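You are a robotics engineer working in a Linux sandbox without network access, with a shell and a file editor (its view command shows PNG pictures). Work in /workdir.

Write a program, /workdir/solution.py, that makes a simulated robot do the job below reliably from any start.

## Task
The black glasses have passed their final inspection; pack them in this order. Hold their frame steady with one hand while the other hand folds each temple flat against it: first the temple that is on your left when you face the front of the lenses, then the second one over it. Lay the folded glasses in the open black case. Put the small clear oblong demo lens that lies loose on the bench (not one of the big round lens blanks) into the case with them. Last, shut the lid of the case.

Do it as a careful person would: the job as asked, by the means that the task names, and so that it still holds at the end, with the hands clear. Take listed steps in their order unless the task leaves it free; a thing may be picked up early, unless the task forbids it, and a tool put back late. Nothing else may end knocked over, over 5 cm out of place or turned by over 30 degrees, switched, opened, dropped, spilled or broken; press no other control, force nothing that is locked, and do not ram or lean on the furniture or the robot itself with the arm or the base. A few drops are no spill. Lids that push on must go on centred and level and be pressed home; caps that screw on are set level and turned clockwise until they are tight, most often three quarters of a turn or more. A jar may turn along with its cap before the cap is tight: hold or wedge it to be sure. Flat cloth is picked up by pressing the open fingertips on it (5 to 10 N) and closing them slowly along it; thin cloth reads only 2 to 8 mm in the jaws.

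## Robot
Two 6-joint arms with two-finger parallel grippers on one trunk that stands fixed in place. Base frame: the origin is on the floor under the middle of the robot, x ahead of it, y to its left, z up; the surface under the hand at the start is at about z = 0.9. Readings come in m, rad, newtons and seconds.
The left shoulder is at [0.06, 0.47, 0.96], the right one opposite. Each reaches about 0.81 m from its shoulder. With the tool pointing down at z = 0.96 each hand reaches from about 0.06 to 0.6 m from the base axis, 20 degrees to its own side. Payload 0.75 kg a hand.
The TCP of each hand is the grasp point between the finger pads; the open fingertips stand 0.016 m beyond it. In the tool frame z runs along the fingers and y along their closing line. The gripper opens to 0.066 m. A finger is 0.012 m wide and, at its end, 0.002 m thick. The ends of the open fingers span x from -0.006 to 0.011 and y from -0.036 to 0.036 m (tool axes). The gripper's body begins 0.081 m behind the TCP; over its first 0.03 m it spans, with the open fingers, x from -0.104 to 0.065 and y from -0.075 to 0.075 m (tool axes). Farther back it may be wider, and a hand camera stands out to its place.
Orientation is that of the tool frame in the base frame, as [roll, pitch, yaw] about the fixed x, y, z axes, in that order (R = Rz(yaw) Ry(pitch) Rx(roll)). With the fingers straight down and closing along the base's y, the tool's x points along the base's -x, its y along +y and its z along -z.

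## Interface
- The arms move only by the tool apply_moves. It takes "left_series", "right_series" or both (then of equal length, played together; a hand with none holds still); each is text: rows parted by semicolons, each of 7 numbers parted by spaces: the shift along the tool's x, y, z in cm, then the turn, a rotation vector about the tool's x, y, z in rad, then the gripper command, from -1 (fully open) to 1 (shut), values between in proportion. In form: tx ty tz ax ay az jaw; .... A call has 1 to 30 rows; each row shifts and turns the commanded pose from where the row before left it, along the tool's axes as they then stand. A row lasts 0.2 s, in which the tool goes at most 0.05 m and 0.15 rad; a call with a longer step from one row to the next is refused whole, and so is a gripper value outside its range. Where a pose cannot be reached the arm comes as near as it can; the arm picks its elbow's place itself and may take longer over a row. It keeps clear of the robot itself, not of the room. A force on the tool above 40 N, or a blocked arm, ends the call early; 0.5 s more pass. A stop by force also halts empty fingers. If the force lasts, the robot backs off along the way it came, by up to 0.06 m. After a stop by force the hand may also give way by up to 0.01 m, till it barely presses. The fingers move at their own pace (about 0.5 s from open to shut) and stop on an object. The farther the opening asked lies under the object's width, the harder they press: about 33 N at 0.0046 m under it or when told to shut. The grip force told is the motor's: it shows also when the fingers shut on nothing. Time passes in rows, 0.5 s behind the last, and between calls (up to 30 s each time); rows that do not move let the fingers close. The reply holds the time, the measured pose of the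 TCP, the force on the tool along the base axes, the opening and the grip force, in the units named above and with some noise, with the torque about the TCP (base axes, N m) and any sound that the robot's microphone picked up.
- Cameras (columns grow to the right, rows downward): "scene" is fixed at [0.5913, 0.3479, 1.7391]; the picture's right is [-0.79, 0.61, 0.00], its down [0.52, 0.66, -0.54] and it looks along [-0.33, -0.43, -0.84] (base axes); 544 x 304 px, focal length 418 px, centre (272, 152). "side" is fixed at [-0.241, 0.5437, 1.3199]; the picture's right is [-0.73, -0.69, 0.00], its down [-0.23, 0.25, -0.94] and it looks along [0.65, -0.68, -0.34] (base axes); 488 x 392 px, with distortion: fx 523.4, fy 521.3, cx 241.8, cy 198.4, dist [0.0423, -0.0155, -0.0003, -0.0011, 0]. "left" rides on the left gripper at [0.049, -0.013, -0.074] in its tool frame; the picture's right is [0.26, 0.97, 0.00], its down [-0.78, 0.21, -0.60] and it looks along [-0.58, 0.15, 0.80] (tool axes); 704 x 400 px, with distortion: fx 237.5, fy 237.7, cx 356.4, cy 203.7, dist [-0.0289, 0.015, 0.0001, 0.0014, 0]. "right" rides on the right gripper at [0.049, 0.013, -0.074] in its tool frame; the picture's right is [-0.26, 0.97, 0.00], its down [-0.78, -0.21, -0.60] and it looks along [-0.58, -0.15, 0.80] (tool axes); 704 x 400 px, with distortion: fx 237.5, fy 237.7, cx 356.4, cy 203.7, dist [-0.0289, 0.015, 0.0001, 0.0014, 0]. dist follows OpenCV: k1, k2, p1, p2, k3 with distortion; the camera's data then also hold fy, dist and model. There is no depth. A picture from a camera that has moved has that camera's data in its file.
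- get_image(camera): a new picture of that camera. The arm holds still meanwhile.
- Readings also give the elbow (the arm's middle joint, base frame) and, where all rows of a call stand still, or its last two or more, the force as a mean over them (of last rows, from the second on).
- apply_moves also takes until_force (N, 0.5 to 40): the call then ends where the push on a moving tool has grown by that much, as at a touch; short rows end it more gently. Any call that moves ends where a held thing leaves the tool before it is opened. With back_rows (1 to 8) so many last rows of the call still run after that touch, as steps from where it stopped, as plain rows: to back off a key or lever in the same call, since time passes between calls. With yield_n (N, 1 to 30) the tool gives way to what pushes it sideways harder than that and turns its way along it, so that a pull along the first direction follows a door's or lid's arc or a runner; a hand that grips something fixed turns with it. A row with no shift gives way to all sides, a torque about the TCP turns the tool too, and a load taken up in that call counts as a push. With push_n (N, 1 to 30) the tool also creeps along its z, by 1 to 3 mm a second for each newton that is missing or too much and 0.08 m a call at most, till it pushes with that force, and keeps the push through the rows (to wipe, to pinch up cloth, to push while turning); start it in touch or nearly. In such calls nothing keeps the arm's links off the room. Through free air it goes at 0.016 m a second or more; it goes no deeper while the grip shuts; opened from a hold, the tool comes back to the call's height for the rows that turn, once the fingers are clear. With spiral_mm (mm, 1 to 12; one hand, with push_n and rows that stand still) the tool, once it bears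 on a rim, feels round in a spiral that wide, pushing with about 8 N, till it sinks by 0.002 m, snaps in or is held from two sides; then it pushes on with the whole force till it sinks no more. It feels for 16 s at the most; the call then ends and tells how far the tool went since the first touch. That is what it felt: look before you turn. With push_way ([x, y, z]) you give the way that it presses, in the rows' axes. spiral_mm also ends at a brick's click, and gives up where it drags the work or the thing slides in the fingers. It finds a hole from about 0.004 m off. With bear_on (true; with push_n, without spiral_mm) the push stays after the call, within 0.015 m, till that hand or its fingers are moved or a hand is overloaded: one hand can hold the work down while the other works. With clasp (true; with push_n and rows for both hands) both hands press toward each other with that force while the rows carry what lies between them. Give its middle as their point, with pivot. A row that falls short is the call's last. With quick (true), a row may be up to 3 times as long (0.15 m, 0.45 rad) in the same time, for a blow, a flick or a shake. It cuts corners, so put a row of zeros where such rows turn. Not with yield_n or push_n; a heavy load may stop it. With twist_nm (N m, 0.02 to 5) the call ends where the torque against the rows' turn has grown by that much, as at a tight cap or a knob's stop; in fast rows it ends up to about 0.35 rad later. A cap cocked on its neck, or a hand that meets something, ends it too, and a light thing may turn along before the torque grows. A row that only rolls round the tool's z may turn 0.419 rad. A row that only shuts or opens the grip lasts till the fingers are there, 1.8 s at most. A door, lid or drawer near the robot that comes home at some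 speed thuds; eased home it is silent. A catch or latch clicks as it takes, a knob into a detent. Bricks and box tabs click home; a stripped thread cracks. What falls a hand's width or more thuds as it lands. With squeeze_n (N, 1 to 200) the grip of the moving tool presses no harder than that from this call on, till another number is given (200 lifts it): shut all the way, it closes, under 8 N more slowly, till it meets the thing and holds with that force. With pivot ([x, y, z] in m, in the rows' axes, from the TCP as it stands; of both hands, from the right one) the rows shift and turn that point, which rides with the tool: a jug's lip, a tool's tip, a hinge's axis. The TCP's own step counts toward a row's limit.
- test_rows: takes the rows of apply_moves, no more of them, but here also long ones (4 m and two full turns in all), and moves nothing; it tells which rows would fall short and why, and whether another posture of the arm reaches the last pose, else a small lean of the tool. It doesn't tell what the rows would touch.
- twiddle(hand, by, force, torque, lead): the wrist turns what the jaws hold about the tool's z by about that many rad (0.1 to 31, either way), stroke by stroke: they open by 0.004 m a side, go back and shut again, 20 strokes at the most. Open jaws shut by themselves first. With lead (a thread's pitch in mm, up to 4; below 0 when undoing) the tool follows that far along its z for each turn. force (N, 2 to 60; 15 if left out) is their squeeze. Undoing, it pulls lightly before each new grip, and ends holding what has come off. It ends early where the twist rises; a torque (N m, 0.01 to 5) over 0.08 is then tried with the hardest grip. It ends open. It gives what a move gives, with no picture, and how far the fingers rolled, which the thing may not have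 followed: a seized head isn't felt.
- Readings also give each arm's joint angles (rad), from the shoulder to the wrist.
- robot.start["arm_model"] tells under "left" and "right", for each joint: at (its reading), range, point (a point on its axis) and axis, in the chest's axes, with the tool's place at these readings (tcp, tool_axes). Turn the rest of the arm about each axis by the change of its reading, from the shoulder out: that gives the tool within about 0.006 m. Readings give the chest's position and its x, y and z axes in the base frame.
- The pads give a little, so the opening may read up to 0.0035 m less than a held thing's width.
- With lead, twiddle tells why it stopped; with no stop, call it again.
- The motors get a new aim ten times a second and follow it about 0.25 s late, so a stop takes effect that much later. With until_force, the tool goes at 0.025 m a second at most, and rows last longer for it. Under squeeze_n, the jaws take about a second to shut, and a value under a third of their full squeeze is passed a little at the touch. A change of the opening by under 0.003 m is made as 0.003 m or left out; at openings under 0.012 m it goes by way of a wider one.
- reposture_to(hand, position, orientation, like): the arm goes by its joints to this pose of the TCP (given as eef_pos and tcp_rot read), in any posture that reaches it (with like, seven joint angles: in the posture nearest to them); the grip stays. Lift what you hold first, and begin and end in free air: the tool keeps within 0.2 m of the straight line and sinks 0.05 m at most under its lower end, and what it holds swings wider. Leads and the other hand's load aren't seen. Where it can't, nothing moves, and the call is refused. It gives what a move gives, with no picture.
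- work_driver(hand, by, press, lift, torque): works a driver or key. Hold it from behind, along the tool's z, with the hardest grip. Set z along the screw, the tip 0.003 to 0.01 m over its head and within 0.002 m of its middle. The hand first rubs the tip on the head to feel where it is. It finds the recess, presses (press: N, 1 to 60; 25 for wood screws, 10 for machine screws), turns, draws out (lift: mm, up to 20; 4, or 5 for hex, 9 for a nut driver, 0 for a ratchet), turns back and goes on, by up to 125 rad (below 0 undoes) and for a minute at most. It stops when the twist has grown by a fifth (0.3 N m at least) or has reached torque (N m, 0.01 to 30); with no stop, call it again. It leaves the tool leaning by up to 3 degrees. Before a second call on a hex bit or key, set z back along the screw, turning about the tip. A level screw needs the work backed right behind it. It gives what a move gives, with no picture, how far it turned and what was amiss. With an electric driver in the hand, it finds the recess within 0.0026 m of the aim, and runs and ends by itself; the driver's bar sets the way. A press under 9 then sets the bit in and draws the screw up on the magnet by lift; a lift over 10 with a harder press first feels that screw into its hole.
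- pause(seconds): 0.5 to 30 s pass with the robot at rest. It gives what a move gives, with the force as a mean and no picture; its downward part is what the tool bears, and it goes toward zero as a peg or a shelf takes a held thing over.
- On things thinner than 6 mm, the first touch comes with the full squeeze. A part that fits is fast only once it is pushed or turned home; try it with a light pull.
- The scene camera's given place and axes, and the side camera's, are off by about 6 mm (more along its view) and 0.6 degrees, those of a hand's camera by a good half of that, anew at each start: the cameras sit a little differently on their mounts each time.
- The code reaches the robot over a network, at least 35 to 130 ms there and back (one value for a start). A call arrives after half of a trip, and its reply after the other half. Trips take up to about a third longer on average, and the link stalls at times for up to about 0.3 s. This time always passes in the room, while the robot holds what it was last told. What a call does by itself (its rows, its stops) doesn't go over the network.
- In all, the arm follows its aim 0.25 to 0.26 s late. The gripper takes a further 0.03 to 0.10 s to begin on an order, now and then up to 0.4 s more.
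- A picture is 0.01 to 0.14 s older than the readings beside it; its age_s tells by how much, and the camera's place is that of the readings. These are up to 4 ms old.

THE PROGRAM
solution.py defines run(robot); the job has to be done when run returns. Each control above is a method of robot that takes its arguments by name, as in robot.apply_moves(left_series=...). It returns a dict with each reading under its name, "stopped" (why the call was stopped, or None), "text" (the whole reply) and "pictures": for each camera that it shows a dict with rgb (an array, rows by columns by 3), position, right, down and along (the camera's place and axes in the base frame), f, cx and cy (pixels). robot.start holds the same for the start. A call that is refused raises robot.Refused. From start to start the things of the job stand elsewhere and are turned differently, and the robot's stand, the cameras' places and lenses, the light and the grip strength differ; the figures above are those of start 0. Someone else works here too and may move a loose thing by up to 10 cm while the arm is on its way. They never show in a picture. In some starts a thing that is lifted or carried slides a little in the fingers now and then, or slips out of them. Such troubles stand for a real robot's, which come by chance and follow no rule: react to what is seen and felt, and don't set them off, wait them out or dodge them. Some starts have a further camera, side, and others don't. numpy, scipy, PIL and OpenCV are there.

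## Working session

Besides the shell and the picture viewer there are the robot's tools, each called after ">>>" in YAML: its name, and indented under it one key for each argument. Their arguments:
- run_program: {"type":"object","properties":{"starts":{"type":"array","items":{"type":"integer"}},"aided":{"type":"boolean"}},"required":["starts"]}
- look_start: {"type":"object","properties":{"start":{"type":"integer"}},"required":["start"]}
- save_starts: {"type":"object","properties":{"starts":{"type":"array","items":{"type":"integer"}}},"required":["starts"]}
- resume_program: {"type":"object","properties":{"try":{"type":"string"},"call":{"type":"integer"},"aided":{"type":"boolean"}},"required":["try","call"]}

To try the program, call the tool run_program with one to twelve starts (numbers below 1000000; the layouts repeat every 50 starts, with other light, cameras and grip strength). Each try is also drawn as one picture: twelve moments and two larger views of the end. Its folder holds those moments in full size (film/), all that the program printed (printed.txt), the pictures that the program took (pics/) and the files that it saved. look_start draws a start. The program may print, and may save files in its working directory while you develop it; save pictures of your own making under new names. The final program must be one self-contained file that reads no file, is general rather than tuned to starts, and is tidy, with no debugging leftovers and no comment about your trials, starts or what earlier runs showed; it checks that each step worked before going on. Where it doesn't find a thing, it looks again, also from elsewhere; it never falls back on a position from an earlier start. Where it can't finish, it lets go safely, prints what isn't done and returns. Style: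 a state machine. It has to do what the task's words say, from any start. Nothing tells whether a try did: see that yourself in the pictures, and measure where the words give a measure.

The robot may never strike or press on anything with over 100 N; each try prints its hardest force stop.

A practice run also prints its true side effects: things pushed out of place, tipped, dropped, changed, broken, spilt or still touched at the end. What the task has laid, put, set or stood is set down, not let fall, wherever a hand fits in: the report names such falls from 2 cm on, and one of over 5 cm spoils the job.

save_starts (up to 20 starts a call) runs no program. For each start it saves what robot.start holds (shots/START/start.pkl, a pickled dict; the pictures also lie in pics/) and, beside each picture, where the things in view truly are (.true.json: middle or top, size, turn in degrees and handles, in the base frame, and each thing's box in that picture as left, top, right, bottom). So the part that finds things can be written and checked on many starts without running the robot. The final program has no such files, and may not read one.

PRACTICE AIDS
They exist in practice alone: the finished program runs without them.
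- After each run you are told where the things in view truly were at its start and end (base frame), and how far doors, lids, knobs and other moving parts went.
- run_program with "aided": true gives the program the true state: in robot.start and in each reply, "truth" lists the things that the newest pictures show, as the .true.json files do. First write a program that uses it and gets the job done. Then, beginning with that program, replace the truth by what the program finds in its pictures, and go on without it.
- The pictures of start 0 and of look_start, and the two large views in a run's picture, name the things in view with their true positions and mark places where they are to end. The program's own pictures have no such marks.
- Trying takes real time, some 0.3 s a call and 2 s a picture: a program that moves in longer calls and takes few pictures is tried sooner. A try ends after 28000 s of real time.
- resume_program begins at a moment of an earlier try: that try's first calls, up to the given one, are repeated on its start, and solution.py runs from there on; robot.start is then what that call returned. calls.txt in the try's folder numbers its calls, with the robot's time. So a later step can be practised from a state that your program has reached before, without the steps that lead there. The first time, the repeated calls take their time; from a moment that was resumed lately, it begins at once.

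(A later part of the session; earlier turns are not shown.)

```bash
cd /workdir/dev && cat parts/p8_job* ; cat sum.sh
```

```text
# ---------------------------------------------------------------- the job

class State(enum.Enum):
    SURVEY = enum.auto()
    TAKE_GLASSES = enum.auto()
    FOLD_FIRST = enum.auto()
    FOLD_SECOND = enum.auto()
    STOW_GLASSES = enum.auto()
    TAKE_LENS = enum.auto()
    STOW_LENS = enum.auto()
    CHECK_CASE = enum.auto()
    RAISE_LID = enum.auto()
    SHUT_LID = enum.auto()
    RIGHT_CASE = enum.auto()
    SET_DOWN = enum.auto()
    RECOVER = enum.auto()
    LOOK_AGAIN = enum.auto()
    FINISH = enum.auto()
    DONE = enum.auto()


class Job:
    """The state machine. Each state is a method that does its step and returns the next state."""

    # How often a state may be entered before the job is given up; 12 for any other.
    VISITS = {State.SURVEY: 2, State.SHUT_LID: 5, State.LOOK_AGAIN: 5, State.RECOVER: 30}

    def __init__(self, robot):
        self.robot = robot
        self.body = Body(robot)
        self.hands = Hands(self.body)
        self.errand = None   # what the latest thing was taken for
        self.station = None  # where the glasses are being held for folding

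    @property
    def plan(self):
        return self.hands.plan

    def run(self):
        state, visits = State.SURVEY, collections.Counter()
        while state is not State.DONE:
            visits[state] += 1
            if visits[state] > self.VISITS.get(state, 12):
                state = State.FINISH
            try:
                state = getattr(self, state.name.lower())()
            except (Setback, self.robot.Refused) as trouble:
                print(f"{state.name}: {trouble}")
                state = State.LOOK_AGAIN if isinstance(trouble, Blocked) else State.RECOVER

    def next_step(self):
        """The state that follows from how things stand."""
        plan = self.plan
        case = plan.things[Case]
        due = next((kind for kind in (Glasses, Lens) if kind not in plan.packed), None)
        for load in plan.held.values():
            spot = self.errand.spot
            if case.tipped or type(load) is not due or spot and (load.ready or not spot.ready):
                return State.SET_DOWN
            if not load.ready:
                return State.FOLD_SECOND if load.folded(LEFT_TEMPLE) else State.FOLD_FIRST
            return State.STOW_GLASSES if due is Glasses else State.STOW_LENS
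        if case.tipped:
            return State.RIGHT_CASE
        if not self.hands.checked:
            return State.CHECK_CASE
        if due:
            return State.TAKE_GLASSES if due is Glasses else State.TAKE_LENS
        if self.hands.shut:
            return State.FINISH
        return State.RAISE_LID if case.angles[0] > rad(92) else State.SHUT_LID

    def survey(self):
        self.hands.survey()
        return State.RECOVER if self.plan.missing else self.next_step()

    def take(self, kind):
        self.errand, self.station = self.plan.errand(self.plan.things[kind]), None
        self.hands.pick(self.errand.arm, kind, self.errand.grip)
        return self.next_step()

    def take_glasses(self):
        return self.take(Glasses)

    def take_lens(self):
        return self.take(Lens)

    def set_down(self):
        arm = self.errand.arm
        self.hands.park(self.body.other(arm))
        self.hands.set_down(arm, self.plan.free_spot(arm, self.errand.spot))
        return self.next_step()

    def fold(self, temple):
        """Fold a temple where the last one went well, or else at a new station."""
        holder, plan = self.errand.arm, self.plan
        station, self.station = self.station, None
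        if station is None:
            station = plan.station(holder, plan.held[holder])[0]
            if station is None:
                return State.SET_DOWN
            self.hands.park(self.body.other(holder))
            self.hands.travel(holder, holder.solve(station @ inverse(plan.held[holder].pose)))
        if self.hands.refit_load(holder, self.body.look(holder)):
            raise Setback("the glasses have slid in the fingers")
        plan.handicap(holder, station, 1)
        self.hands.fold(holder, temple)
        plan.handicap(holder, station, -1)
        self.station = station
        return self.next_step()

    def fold_first(self):
        return self.fold(LEFT_TEMPLE)

    def fold_second(self):
        return self.fold(RIGHT_TEMPLE)

    def stow(self):
        """Lay the load in the case, or down again if the grip does not suit the case."""
        arm, plan = self.errand.arm, self.plan
        if Glasses not in plan.packed and plan.stowage(arm, plan.held[arm], -0.004)[0] is not None:
            self.hands.refit_load(arm, self.hands.inspect(arm, Case, 2)[-1])
        berth = plan.stowage(arm, plan.held[arm], -0.004)[0]
        if berth is None:
            return State.SET_DOWN
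        self.hands.stow(arm, *berth)
        return self.next_step()

    stow_glasses = stow_lens = stow

    def check_case(self):
        self.hands.check_packed(self.errand.arm)
        return self.next_step()

    def right_case(self):
        """Bring a case that has tipped onto its lid back onto its bottom."""
        self.hands.push(self.plan.rim_sweep)
        self.plan.note(self.plan.things[Case].standing(Case.OPEN))
        self.hands.measure_lid()
        return self.next_step()

    def raise_lid(self):
        """Turn the lid past upright in the fingers: a push on it as it lies back would only shove the case."""
        now = self.plan.things[Case].angles[0]
        goals = [(rad(76), 0.0), (rad(82), 0.0), (rad(88), 0.0), (rad(88), 0.025)]
        goals += [(now - stroke, 0.0) for stroke in rad([35, 20]) if now - stroke > rad(88)]
        turning = self.plan.lid_turn(goals)
        if turning is None:
            if now < rad(102):
                return State.SHUT_LID
            raise Blocked("there is no clear grip on the lid")
        self.hands.turn_lid(*turning)
        self.hands.measure_lid()
        return self.next_step()

    def shut_lid(self):
        self.hands.push(self.plan.lid_sweep)
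        self.plan.lid_pushes += 1
        self.hands.measure_lid()
        return self.next_step()

    def recover(self):
        """Get the hands clear, find what has gone from its place, and go on from there."""
        hands = self.hands
        if self.plan is None:
            return State.SURVEY
        for arm in self.body.arms[::-1]:
            hands.draw_back(arm)
        for arm in list(self.plan.held):
            hands.refit_load(arm, self.body.look(arm))
        for kind in (Case, Glasses, Lens):
            if kind in self.plan.missing:
                hands.find(kind)
        return self.next_step()

    def look_again(self):
        """Map the bench round the things from close by, and make do with a narrower margin."""
        room = self.plan.room
        room.margin = max(room.margin - 0.004, 0.0)
        looks = {kind: self.hands.look_round(self.hands.nearest(thing.middle()), thing.points(), 3)
                 for kind, thing in self.plan.things.items() if kind not in self.plan.packed}
        for views in looks.values():
            room.carve(views)
        room.leave_out(self.plan.things.values())
        for kind, views in looks.items():
            if views:
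                self.hands.track(kind, views)
        return State.RECOVER

    def finish(self):
        """Let go of what is still held, take the hands away, and say what is left undone."""
        undone = self.undone()
        for arm in self.body.arms[::-1] if self.plan else ():
            try:
                if arm in self.plan.held:
                    self.hands.set_down(arm, self.plan.free_spot(arm))
                self.hands.park(arm)
            except (Setback, self.robot.Refused) as trouble:
                print(f"FINISH: {trouble}")
        for kind in self.hands.unsure:
            print(f"Not made sure of: the {kind.NAME} did not show clearly in the case.")
        if undone:
            print("Not done: " + ", ".join(undone) + ".")
        elif not self.hands.unsure:
            print("The glasses and the lens are packed, and the case is shut.")
        return State.DONE

    def undone(self):
        packed = self.plan.packed if self.plan else ()
        steps = {"folding and packing the glasses": Glasses in packed, "packing the demo lens": Lens in packed,
                 "shutting the lid": self.hands.shut}
        return [step for step, done in steps.items() if not done]


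def run(robot):
    Job(robot).run()
#!/bin/bash
# sum.sh RUNPREFIX : end state of each try from the truth in its trace
cd /workdir/runs; for r in $1*; do python3 - $r <<'P'
import sys,pickle,numpy as np
r=sys.argv[1];L=pickle.load(open(r+'/log.pkl','rb'));T=L['log'][-1][4];S={t['name']:t for t in L['start'].get('truth',[])}
c=np.array(T['glasses case']['centre']);d=lambda n:np.linalg.norm(np.array(T[n]['centre'])[:2]-c[:2])*1e3
print(r,'calls',len(L['log']),'gl %.0f lens %.0f'%(d('glasses'),d('demo lens')),'temples',T['left temple']['now'],T['right temple']['now'],'lid',T['black case lid']['now'],'case moved %.0f turned %.0f'%(np.linalg.norm(c-S['glasses case']['centre'])*1e3,(T['glasses case']['yaw']-S['glasses case']['yaw']+180)%360-180))
P
done
```

>>> run_program:
  starts: [127,136,137,138,139,150,151,152]
  aided: true

```text
start 127: the program ran to its end; ended at 328 s after 182 calls; force stops 0; side effects: none; picture: runs/039_start127/film.png
truly, at the start (base frame, m): glasses middle [0.412, -0.075, 0.918], turned -97.0 degrees; left temple middle [0.491, -0.014, 0.907], turned to 0.0 degrees (shut 0.0, open 89.0); right temple middle [0.475, -0.153, 0.907], turned to 0.0 degrees (shut 0.0, open 89.0); black glasses case top [0.465, 0.168, 0.903], turned -30.0 degrees; demo lens middle [0.489, -0.303, 0.902], turned -17.0 degrees; glasses case middle [0.466, 0.169, 0.915], turned -30.0 degrees; black case lid middle [0.503, 0.235, 0.946], turned to 138.0 degrees (shut 0.0, open 138.0); spray button middle [0.67, 0.064, 0.982], slid to -0.0 (shut 0.0, open 0.005)
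truly, at the end (base frame, m): glasses middle [0.464, 0.154, 0.921], turned -29.0 degrees; left temple middle [0.467, 0.164, 0.91], turned to 89.0 degrees (shut 0.0, open 89.0); right temple middle [0.473, 0.166, 0.91], turned to 85.2 degrees (shut 0.0, open 89.0); black glasses case top [0.464, 0.16, 0.903], turned -29.0 degrees; demo lens middle [0.472, 0.177, 0.911], turned 152.0 degrees; glasses case middle [0.465, 0.161, 0.915], turned -29.0 degrees; black case lid middle [0.465, 0.161, 0.944], turned to 0.2 degrees (shut 0.0, open 138.0); lens cloth middle [0.462, -0.625, 0.901], its own corners [[0.45, -0.551, 0.903], [0.398, -0.665, 0.902], [0.473, -0.697, 0.903], [0.522, -0.584, 0.9]], 97% lying open; paper towel middle [0.567, 0.59, 0.902], its own corners [[0.483, 0.703, 0.904], [0.474, 0.485, 0.901], [0.651, 0.477, 0.9], [0.66, 0.696, 0.9]], 100% lying open; order card middle [0.641, -0.517, 1.148], turned -89.0 degrees
truly, parts that move: left temple turns from 0 (shut) to 89 (open) degrees: 0 at the start, 0 to 89 on the way, 89 at the end; right temple turns from 0 (shut) to 89 (open) degrees: 0 at the start, 0 to 85.2 on the way, 85.2 at the end; black case lid turns from 0 (shut) to 138 (open) degrees: 138 at the start, 0.2 to 138 on the way, 0.2 at the end; spray button slides from 0 (shut) to 5 (open) mm: -0 at the start, -0 to -0 on the way, -0 at the end; pliers handle turns from 0 (shut) to 30 (open) degrees: 0 at the start, 0 to 0 on the way, 0 at the end; edger window slides from 0 (shut) to 200 (open) mm: -0 at the start, -0 to -0 on the way, -0 at the end
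The glasses and the lens are packed, and the case is shut.

start 136: the program ran to its end; ended at 431 s after 225 calls; force stops 0; side effects: case was pushed out of place; picture: runs/039_start136/film.png
truly, at the start (base frame, m): glasses middle [0.366, -0.08, 0.918], turned -93.0 degrees; left temple middle [0.441, -0.014, 0.907], turned to 0.0 degrees (shut 0.0, open 89.0); right temple middle [0.433, -0.154, 0.907], turned to 0.0 degrees (shut 0.0, open 89.0); black glasses case top [0.543, 0.217, 0.924], turned -44.0 degrees; demo lens middle [0.403, -0.339, 0.902], turned 156.0 degrees; glasses case middle [0.549, 0.223, 0.932], turned -44.0 degrees; black case lid middle [0.603, 0.279, 0.905], turned to 138.0 degrees (shut 0.0, open 138.0)
truly, at the end (base frame, m): glasses middle [0.528, 0.197, 0.921], turned -42.0 degrees; left temple middle [0.534, 0.206, 0.91], turned to 89.0 degrees (shut 0.0, open 89.0); right temple middle [0.54, 0.207, 0.91], turned to 85.1 degrees (shut 0.0, open 89.0); black glasses case top [0.535, 0.205, 0.903], turned -40.0 degrees; demo lens middle [0.547, 0.219, 0.91], turned -40.0 degrees; glasses case middle [0.536, 0.206, 0.915], turned -40.0 degrees; black case lid middle [0.535, 0.205, 0.944], turned to 0.2 degrees (shut 0.0, open 138.0); lens cloth middle [0.462, -0.625, 0.901], its own corners [[0.45, -0.551, 0.903], [0.398, -0.665, 0.902], [0.473, -0.697, 0.903], [0.522, -0.584, 0.9]], 97% lying open; order card middle [0.641, -0.517, 1.148], turned -89.0 degrees; paper towel middle [0.567, 0.59, 0.902], its own corners [[0.483, 0.703, 0.904], [0.474, 0.485, 0.901], [0.651, 0.477, 0.9], [0.66, 0.696, 0.9]], 100% lying open
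truly, parts that move: left temple turns from 0 (shut) to 89 (open) degrees: 0 at the start, 0 to 89 on the way, 89 at the end; right temple turns from 0 (shut) to 89 (open) degrees: 0 at the start, 0 to 85.2 on the way, 85.1 at the end; black case lid turns from 0 (shut) to 138 (open) degrees: 138 at the start, 0.2 to 138 on the way, 0.2 at the end; spray button slides from 0 (shut) to 5 (open) mm: -0 at the start, -0 to -0 on the way, -0 at the end; pliers handle turns from 0 (shut) to 30 (open) degrees: 0 at the start, 0 to 0 on the way, 0 at the end; edger window slides from 0 (shut) to 200 (open) mm: -0 at the start, -0 to -0 on the way, -0 at the end; edger start button slides from 0 (shut) to 2 (open) mm: -0 at the start, -0 to -0 on the way, -0 at the end
TAKE_GLASSES: lost track of the glasses: seen elsewhere
TAKE_GLASSES: lost track of the glasses: seen elsewhere
TAKE_GLASSES: lost track of the glasses: seen elsewhere
The glasses and the lens are packed, and the case is shut.

start 137: the program ran to its end; ended at 347 s after 197 calls; force stops 0; side effects: none; picture: runs/039_start137/film.png
truly, at the start (base frame, m): glasses middle [0.275, -0.036, 0.918], turned -94.0 degrees; left temple middle [0.35, 0.029, 0.907], turned to 0.0 degrees (shut 0.0, open 89.0); right temple middle [0.342, -0.11, 0.907], turned to 0.0 degrees (shut 0.0, open 89.0); black glasses case top [0.394, 0.224, 0.903], turned -174.0 degrees; demo lens middle [0.378, -0.211, 0.902], turned -154.0 degrees; glasses case middle [0.394, 0.222, 0.915], turned -174.0 degrees; black case lid middle [0.402, 0.147, 0.946], turned to 138.0 degrees (shut 0.0, open 138.0); order card middle [0.541, -0.467, 1.148], turned -89.0 degrees; lens cloth middle [0.362, -0.575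, 0.901], its own corners [[0.35, -0.501, 0.903], [0.298, -0.615, 0.902], [0.373, -0.647, 0.903], [0.423, -0.534, 0.9]], 97% lying open; used lens block middle [0.434, -0.605, 0.904], turned -90.0 degrees; spray button middle [0.57, 0.114, 0.982], slid to -0.0 (shut 0.0, open 0.005); lens spray middle [0.57, 0.114, 0.938], turned -90.0 degrees; lens envelope middle [0.548, 0.022, 0.9], turned -92.0 degrees; lid middle [0.656, 0.05, 1.037], turned -82.0 degrees; precision screwdriver middle [0.609, 0.072, 0.904], turned -29.0 degrees; rinse bottle middle [0.656, 0.05, 0.97], turned -82.0 degrees
truly, at the end (base frame, m): glasses middle [0.393, 0.238, 0.921], turned -175.0 degrees; left temple middle [0.396, 0.228, 0.91], turned to 89.0 degrees (shut 0.0, open 89.0); right temple middle [0.392, 0.223, 0.91], turned to 85.1 degrees (shut 0.0, open 89.0); black glasses case top [0.391, 0.23, 0.903], turned -175.0 degrees; demo lens middle [0.396, 0.211, 0.911], turned -174.0 degrees; glasses case middle [0.391, 0.228, 0.915], turned -175.0 degrees; black case lid middle [0.391, 0.229, 0.944], turned to 0.2 degrees (shut 0.0, open 138.0); lens cloth middle [0.362, -0.575, 0.901], its own corners [[0.35, -0.501, 0.903], [0.298, -0.615, 0.902], [0.373, -0.647, 0.903], [0.423, -0.534, 0.9]], 97% lying open; order card middle [0.541, -0.467, 1.148], turned -89.0 degrees; used lens block middle [0.434, -0.605, 0.904], turned -90.0 degrees; paper towel middle [0.467, 0.641, 0.902], its own corners [[0.383, 0.753, 0.904], [0.374, 0.535, 0.901], [0.55, 0.527, 0.9], [0.56, 0.746, 0.9]], 100% lying open; spray button middle [0.57, 0.114, 0.982], slid to -0.0 (shut 0.0, open 0.005); lens spray middle [0.57, 0.114, 0.938], turned -90.0 degrees
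truly, parts that move: left temple turns from 0 (shut) to 89 (open) degrees: 0 at the start, 0 to 89 on the way, 89 at the end; right temple turns from 0 (shut) to 89 (open) degrees: 0 at the start, 0 to 85.2 on the way, 85.1 at the end; black case lid turns from 0 (shut) to 138 (open) degrees: 138 at the start, 0.2 to 138 on the way, 0.2 at the end; spray button slides from 0 (shut) to 5 (open) mm: -0 at the start, -0 to -0 on the way, -0 at the end; pliers handle turns from 0 (shut) to 30 (open) degrees: 0 at the start, 0 to 0 on the way, 0 at the end
TAKE_LENS: the grip has missed: the fingers stopped 1 mm apart
TAKE_LENS: the left arm cannot go that way
The glasses and the lens are packed, and the case is shut.

start 138: the program ran to its end; ended at 433 s after 248 calls; force stops 0; side effects: none; picture: runs/039_start138/film.png
truly, at the start (base frame, m): glasses middle [0.456, -0.127, 0.918], turned -107.0 degrees; left temple middle [0.544, -0.081, 0.907], turned to 0.0 degrees (shut 0.0, open 89.0); right temple middle [0.504, -0.215, 0.907], turned to 0.0 degrees (shut 0.0, open 89.0); black glasses case top [0.556, 0.182, 0.903], turned -163.0 degrees; demo lens middle [0.517, -0.291, 0.902], turned -157.0 degrees; glasses case middle [0.557, 0.18, 0.915], turned -163.0 degrees; black case lid middle [0.579, 0.108, 0.946], turned to 138.0 degrees (shut 0.0, open 138.0)
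truly, at the end (base frame, m): glasses middle [0.577, 0.201, 0.921], turned 14.0 degrees; left temple middle [0.572, 0.211, 0.91], turned to 88.8 degrees (shut 0.0, open 89.0); right temple middle [0.575, 0.217, 0.91], turned to 84.3 degrees (shut 0.0, open 89.0); demo lens middle [0.568, 0.224, 0.912], turned -167.0 degrees; glasses case middle [0.57, 0.209, 0.915], turned -167.0 degrees; black case lid middle [0.57, 0.209, 0.944], turned to 0.2 degrees (shut 0.0, open 138.0); paper towel middle [0.567, 0.541, 0.902], its own corners [[0.483, 0.653, 0.904], [0.474, 0.435, 0.901], [0.65, 0.427, 0.9], [0.66, 0.646, 0.9]], 100% lying open; lens cloth middle [0.462, -0.675, 0.901], its own corners [[0.45, -0.601, 0.903], [0.398, -0.715, 0.902], [0.473, -0.747, 0.903], [0.523, -0.634, 0.9]], 97% lying open
truly, parts that move: left temple turns from 0 (shut) to 89 (open) degrees: 0 at the start, 0 to 89 on the way, 88.8 at the end; right temple turns from 0 (shut) to 89 (open) degrees: 0 at the start, 0 to 85.2 on the way, 84.3 at the end; black case lid turns from 0 (shut) to 138 (open) degrees: 138 at the start, 0.2 to 138 on the way, 0.2 at the end; spray button slides from 0 (shut) to 5 (open) mm: -0 at the start, -0 to -0 on the way, -0 at the end; pliers handle turns from 0 (shut) to 30 (open) degrees: 0 at the start, 0 to 0 on the way, 0 at the end; edger window slides from 0 (shut) to 200 (open) mm: -0 at the start, -0 to -0 on the way, -0 at the end
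STOW_GLASSES: lost track of the case: seen elsewhere
RAISE_LID: there is no clear grip on the lid
The glasses and the lens are packed, and the case is shut.

start 139: the program ran to its end; ended at 412 s after 252 calls; force stops 0; side effects: none; picture: runs/039_start139/film.png
truly, at the start (base frame, m): glasses middle [0.377, -0.067, 0.918], turned -140.0 degrees; left temple middle [0.476, -0.076, 0.907], turned to 0.0 degrees (shut 0.0, open 89.0); right temple middle [0.37, -0.167, 0.907], turned to 0.0 degrees (shut 0.0, open 89.0); black glasses case top [0.456, 0.245, 0.903], turned -42.0 degrees; demo lens middle [0.424, -0.185, 0.902], turned -1.0 degrees; glasses case middle [0.457, 0.246, 0.915], turned -42.0 degrees; black case lid middle [0.507, 0.303, 0.946], turned to 138.0 degrees (shut 0.0, open 138.0); order card middle [0.591, -0.517, 1.148], turned -89.0 degrees; lens cloth middle [0.412, -0.625, 0.901], its own corners [[0.4, -0.551, 0.903], [0.348, -0.665, 0.902], [0.423, -0.697, 0.903], [0.473, -0.584, 0.9]], 97% lying open; used lens block middle [0.484, -0.655, 0.904], turned -90.0 degrees; spray button middle [0.62, 0.064, 0.982], slid to -0.0 (shut 0.0, open 0.005); lens spray middle [0.62, 0.064, 0.938], turned -90.0 degrees; lens envelope middle [0.598, -0.028, 0.9], turned -92.0 degrees
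truly, at the end (base frame, m): glasses middle [0.443, 0.229, 0.921], turned -42.0 degrees; left temple middle [0.449, 0.238, 0.91], turned to 89.0 degrees (shut 0.0, open 89.0); right temple middle [0.455, 0.239, 0.91], turned to 85.2 degrees (shut 0.0, open 89.0); black glasses case top [0.453, 0.236, 0.903], turned -42.0 degrees; demo lens middle [0.464, 0.25, 0.91], turned 141.0 degrees; glasses case middle [0.454, 0.237, 0.915], turned -42.0 degrees; black case lid middle [0.453, 0.236, 0.944], turned to 0.2 degrees (shut 0.0, open 138.0); lens cloth middle [0.412, -0.625, 0.901], its own corners [[0.4, -0.551, 0.903], [0.348, -0.665, 0.902], [0.423, -0.697, 0.903], [0.473, -0.584, 0.9]], 97% lying open; order card middle [0.591, -0.517, 1.148], turned -89.0 degrees; paper towel middle [0.517, 0.591, 0.902], its own corners [[0.433, 0.703, 0.904], [0.424, 0.485, 0.901], [0.6, 0.477, 0.9], [0.61, 0.696, 0.9]], 100% lying open
truly, parts that move: left temple turns from 0 (shut) to 89 (open) degrees: 0 at the start, 0 to 89 on the way, 89 at the end; right temple turns from 0 (shut) to 89 (open) degrees: 0 at the start, 0 to 85.2 on the way, 85.2 at the end; black case lid turns from 0 (shut) to 138 (open) degrees: 138 at the start, 0.2 to 138 on the way, 0.2 at the end; spray button slides from 0 (shut) to 5 (open) mm: -0 at the start, -0 to -0 on the way, -0 at the end; pliers handle turns from 0 (shut) to 30 (open) degrees: 0 at the start, 0 to 0 on the way, 0 at the end; edger window slides from 0 (shut) to 200 (open) mm: -0 at the start, -0 to -0 on the way, -0 at the end
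STOW_LENS: a move was cut short: stopped in row 10 (left hand): the held thing left the tool; the commanded pose is now the measured one
RECOVER: lost track of the demo lens: slipped out of the fingers
The glasses and the lens are packed, and the case is shut.

start 150: the program ran to its end; ended at 301 s after 182 calls; force stops 0; side effects: none; picture: runs/039_start150/film.png
truly, at the start (base frame, m): glasses middle [0.298, -0.034, 0.918], turned -123.0 degrees; left temple middle [0.396, -0.014, 0.907], turned to 0.0 degrees (shut 0.0, open 89.0); right temple middle [0.32, -0.131, 0.907], turned to 0.0 degrees (shut 0.0, open 89.0); black glasses case top [0.423, 0.155, 0.903], turned 46.0 degrees; demo lens middle [0.364, -0.273, 0.902], turned -154.0 degrees; glasses case middle [0.422, 0.156, 0.915], turned 46.0 degrees; black case lid middle [0.368, 0.209, 0.946], turned to 138.0 degrees (shut 0.0, open 138.0); spray button middle [0.57, 0.064, 0.982], slid to -0.0 (shut 0.0, open 0.005); lens envelope middle [0.547, -0.12, 0.9], turned -92.0 degrees; lens envelope middle [0.548, -0.028, 0.9], turned -92.0 degrees; lens spray middle [0.57, 0.064, 0.938], turned -90.0 degrees; lid middle [0.656, 0.0, 1.037], turned -82.0 degrees; rinse bottle middle [0.656, 0.0, 0.97], turned -82.0 degrees; precision screwdriver middle [0.609, 0.022, 0.904], turned -29.0 degrees
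truly, at the end (base frame, m): glasses middle [0.43, 0.15, 0.921], turned 49.0 degrees; left temple middle [0.421, 0.155, 0.91], turned to 88.9 degrees (shut 0.0, open 89.0); right temple middle [0.42, 0.161, 0.91], turned to 85.0 degrees (shut 0.0, open 89.0); black glasses case top [0.425, 0.159, 0.903], turned 48.0 degrees; demo lens middle [0.412, 0.17, 0.911], turned -130.0 degrees; glasses case middle [0.424, 0.16, 0.915], turned 48.0 degrees; black case lid middle [0.424, 0.159, 0.944], turned to 0.2 degrees (shut 0.0, open 138.0); lens cloth middle [0.362, -0.625, 0.901], its own corners [[0.35, -0.551, 0.903], [0.298, -0.665, 0.902], [0.373, -0.697, 0.903], [0.422, -0.584, 0.9]], 97% lying open; order card middle [0.541, -0.517, 1.148], turned -89.0 degrees; paper towel middle [0.467, 0.59, 0.902], its own corners [[0.383, 0.703, 0.904], [0.374, 0.485, 0.901], [0.551, 0.477, 0.9], [0.56, 0.696, 0.9]], 100% lying open; used lens block middle [0.434, -0.655, 0.904], turned -90.0 degrees; lens envelope middle [0.547, -0.12, 0.9], turned -92.0 degrees
truly, parts that move: left temple turns from 0 (shut) to 89 (open) degrees: 0 at the start, 0 to 89 on the way, 88.9 at the end; right temple turns from 0 (shut) to 89 (open) degrees: 0 at the start, 0 to 85.2 on the way, 85 at the end; black case lid turns from 0 (shut) to 138 (open) degrees: 138 at the start, 0.2 to 138 on the way, 0.2 at the end; spray button slides from 0 (shut) to 5 (open) mm: -0 at the start, -0 to -0 on the way, -0 at the end; pliers handle turns from 0 (shut) to 30 (open) degrees: 0 at the start, 0 to 0 on the way, 0 at the end
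The glasses and the lens are packed, and the case is shut.

start 151: the program ran to its end; ended at 355 s after 215 calls; force stops 0; side effects: none; picture: runs/039_start151/film.png
truly, at the start (base frame, m): glasses middle [0.39, -0.067, 0.918], turned -120.0 degrees; left temple middle [0.487, -0.042, 0.907], turned to 0.0 degrees (shut 0.0, open 89.0); right temple middle [0.417, -0.163, 0.907], turned to 0.0 degrees (shut 0.0, open 89.0); black glasses case top [0.469, 0.257, 0.903], turned 142.0 degrees; demo lens middle [0.471, -0.276, 0.902], turned -161.0 degrees; glasses case middle [0.468, 0.256, 0.915], turned 142.0 degrees; black case lid middle [0.422, 0.196, 0.946], turned to 138.0 degrees (shut 0.0, open 138.0); lens cloth middle [0.462, -0.575, 0.901], its own corners [[0.45, -0.501, 0.903], [0.398, -0.615, 0.902], [0.473, -0.647, 0.903], [0.523, -0.534, 0.9]], 97% lying open; order card middle [0.641, -0.467, 1.148], turned -89.0 degrees; used lens block middle [0.534, -0.605, 0.904], turned -90.0 degrees; spray button middle [0.67, 0.114, 0.982], slid to -0.0 (shut 0.0, open 0.005)
truly, at the end (base frame, m): glasses middle [0.478, 0.273, 0.921], turned 141.0 degrees; left temple middle [0.472, 0.263, 0.91], turned to 89.0 degrees (shut 0.0, open 89.0); right temple middle [0.466, 0.263, 0.91], turned to 85.1 degrees (shut 0.0, open 89.0); black glasses case top [0.473, 0.262, 0.903], turned 142.0 degrees; demo lens middle [0.46, 0.25, 0.91], turned 143.0 degrees; glasses case middle [0.472, 0.261, 0.915], turned 142.0 degrees; black case lid middle [0.472, 0.261, 0.944], turned to 0.2 degrees (shut 0.0, open 138.0); lens cloth middle [0.462, -0.575, 0.901], its own corners [[0.45, -0.501, 0.903], [0.398, -0.615, 0.902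], [0.473, -0.647, 0.903], [0.523, -0.534, 0.9]], 97% lying open; order card middle [0.641, -0.467, 1.148], turned -89.0 degrees; used lens block middle [0.534, -0.605, 0.904], turned -90.0 degrees
truly, parts that move: left temple turns from 0 (shut) to 89 (open) degrees: 0 at the start, 0 to 89 on the way, 89 at the end; right temple turns from 0 (shut) to 89 (open) degrees: 0 at the start, 0 to 85.2 on the way, 85.1 at the end; black case lid turns from 0 (shut) to 138 (open) degrees: 138 at the start, 0.2 to 138 on the way, 0.2 at the end; spray button slides from 0 (shut) to 5 (open) mm: -0 at the start, -0 to -0 on the way, -0 at the end; pliers handle turns from 0 (shut) to 30 (open) degrees: 0 at the start, 0 to 0 on the way, 0 at the end; edger window slides from 0 (shut) to 200 (open) mm: -0 at the start, -0 to -0 on the way, -0 at the end
TAKE_LENS: lost track of the demo lens: seen elsewhere
The glasses and the lens are packed, and the case is shut.

start 152: the program ran to its end; ended at 339 s after 192 calls; force stops 0; side effects: none; picture: runs/039_start152/film.png
truly, at the start (base frame, m): glasses middle [0.389, -0.043, 0.918], turned 88.0 degrees; left temple middle [0.315, -0.111, 0.907], turned to 0.0 degrees (shut 0.0, open 89.0); right temple middle [0.32, 0.029, 0.907], turned to 0.0 degrees (shut 0.0, open 89.0); black glasses case top [0.454, 0.134, 0.903], turned 48.0 degrees; demo lens middle [0.346, -0.166, 0.902], turned 147.0 degrees; glasses case middle [0.453, 0.135, 0.915], turned 48.0 degrees; black case lid middle [0.396, 0.185, 0.946], turned to 138.0 degrees (shut 0.0, open 138.0); spray button middle [0.57, 0.114, 0.982], slid to -0.0 (shut 0.0, open 0.005); lens spray middle [0.57, 0.114, 0.938], turned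 -90.0 degrees; lens envelope middle [0.547, -0.07, 0.9], turned -92.0 degrees; lens envelope middle [0.548, 0.022, 0.9], turned -92.0 degrees; lid middle [0.656, 0.05, 1.037], turned -82.0 degrees; precision screwdriver middle [0.609, 0.072, 0.904], turned -29.0 degrees; rinse bottle middle [0.656, 0.05, 0.97], turned -82.0 degrees; used lens block middle [0.656, 0.106, 0.904], turned -90.0 degrees
truly, at the end (base frame, m): glasses middle [0.448, 0.145, 0.921], turned -131.0 degrees; left temple middle [0.457, 0.139, 0.91], turned to 89.0 degrees (shut 0.0, open 89.0); right temple middle [0.457, 0.133, 0.91], turned to 85.2 degrees (shut 0.0, open 89.0); black glasses case top [0.455, 0.131, 0.903], turned 50.0 degrees; demo lens middle [0.464, 0.122, 0.911], turned -129.0 degrees; glasses case middle [0.454, 0.132, 0.915], turned 50.0 degrees; black case lid middle [0.454, 0.132, 0.944], turned to 0.2 degrees (shut 0.0, open 138.0); lens cloth middle [0.362, -0.575, 0.901], its own corners [[0.35, -0.501, 0.903], [0.298, -0.615, 0.902], [0.373, -0.647, 0.903], [0.422, -0.534, 0.9]], 97% lying open; order card middle [0.541, -0.467, 1.148], turned -89.0 degrees; used lens block middle [0.434, -0.605, 0.904], turned -90.0 degrees; spray button middle [0.57, 0.114, 0.982], slid to -0.0 (shut 0.0, open 0.005); lens spray middle [0.57, 0.114, 0.938], turned -90.0 degrees
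truly, parts that move: left temple turns from 0 (shut) to 89 (open) degrees: 0 at the start, 0 to 89 on the way, 89 at the end; right temple turns from 0 (shut) to 89 (open) degrees: 0 at the start, 0 to 85.2 on the way, 85.2 at the end; black case lid turns from 0 (shut) to 138 (open) degrees: 138 at the start, 0.2 to 138 on the way, 0.2 at the end; spray button slides from 0 (shut) to 5 (open) mm: -0 at the start, -0 to -0 on the way, -0 at the end; pliers handle turns from 0 (shut) to 30 (open) degrees: 0 at the start, 0 to 0 on the way, 0 at the end
SHUT_LID: lost track of the case: seen elsewhere
The glasses and the lens are packed, and the case is shut.
```

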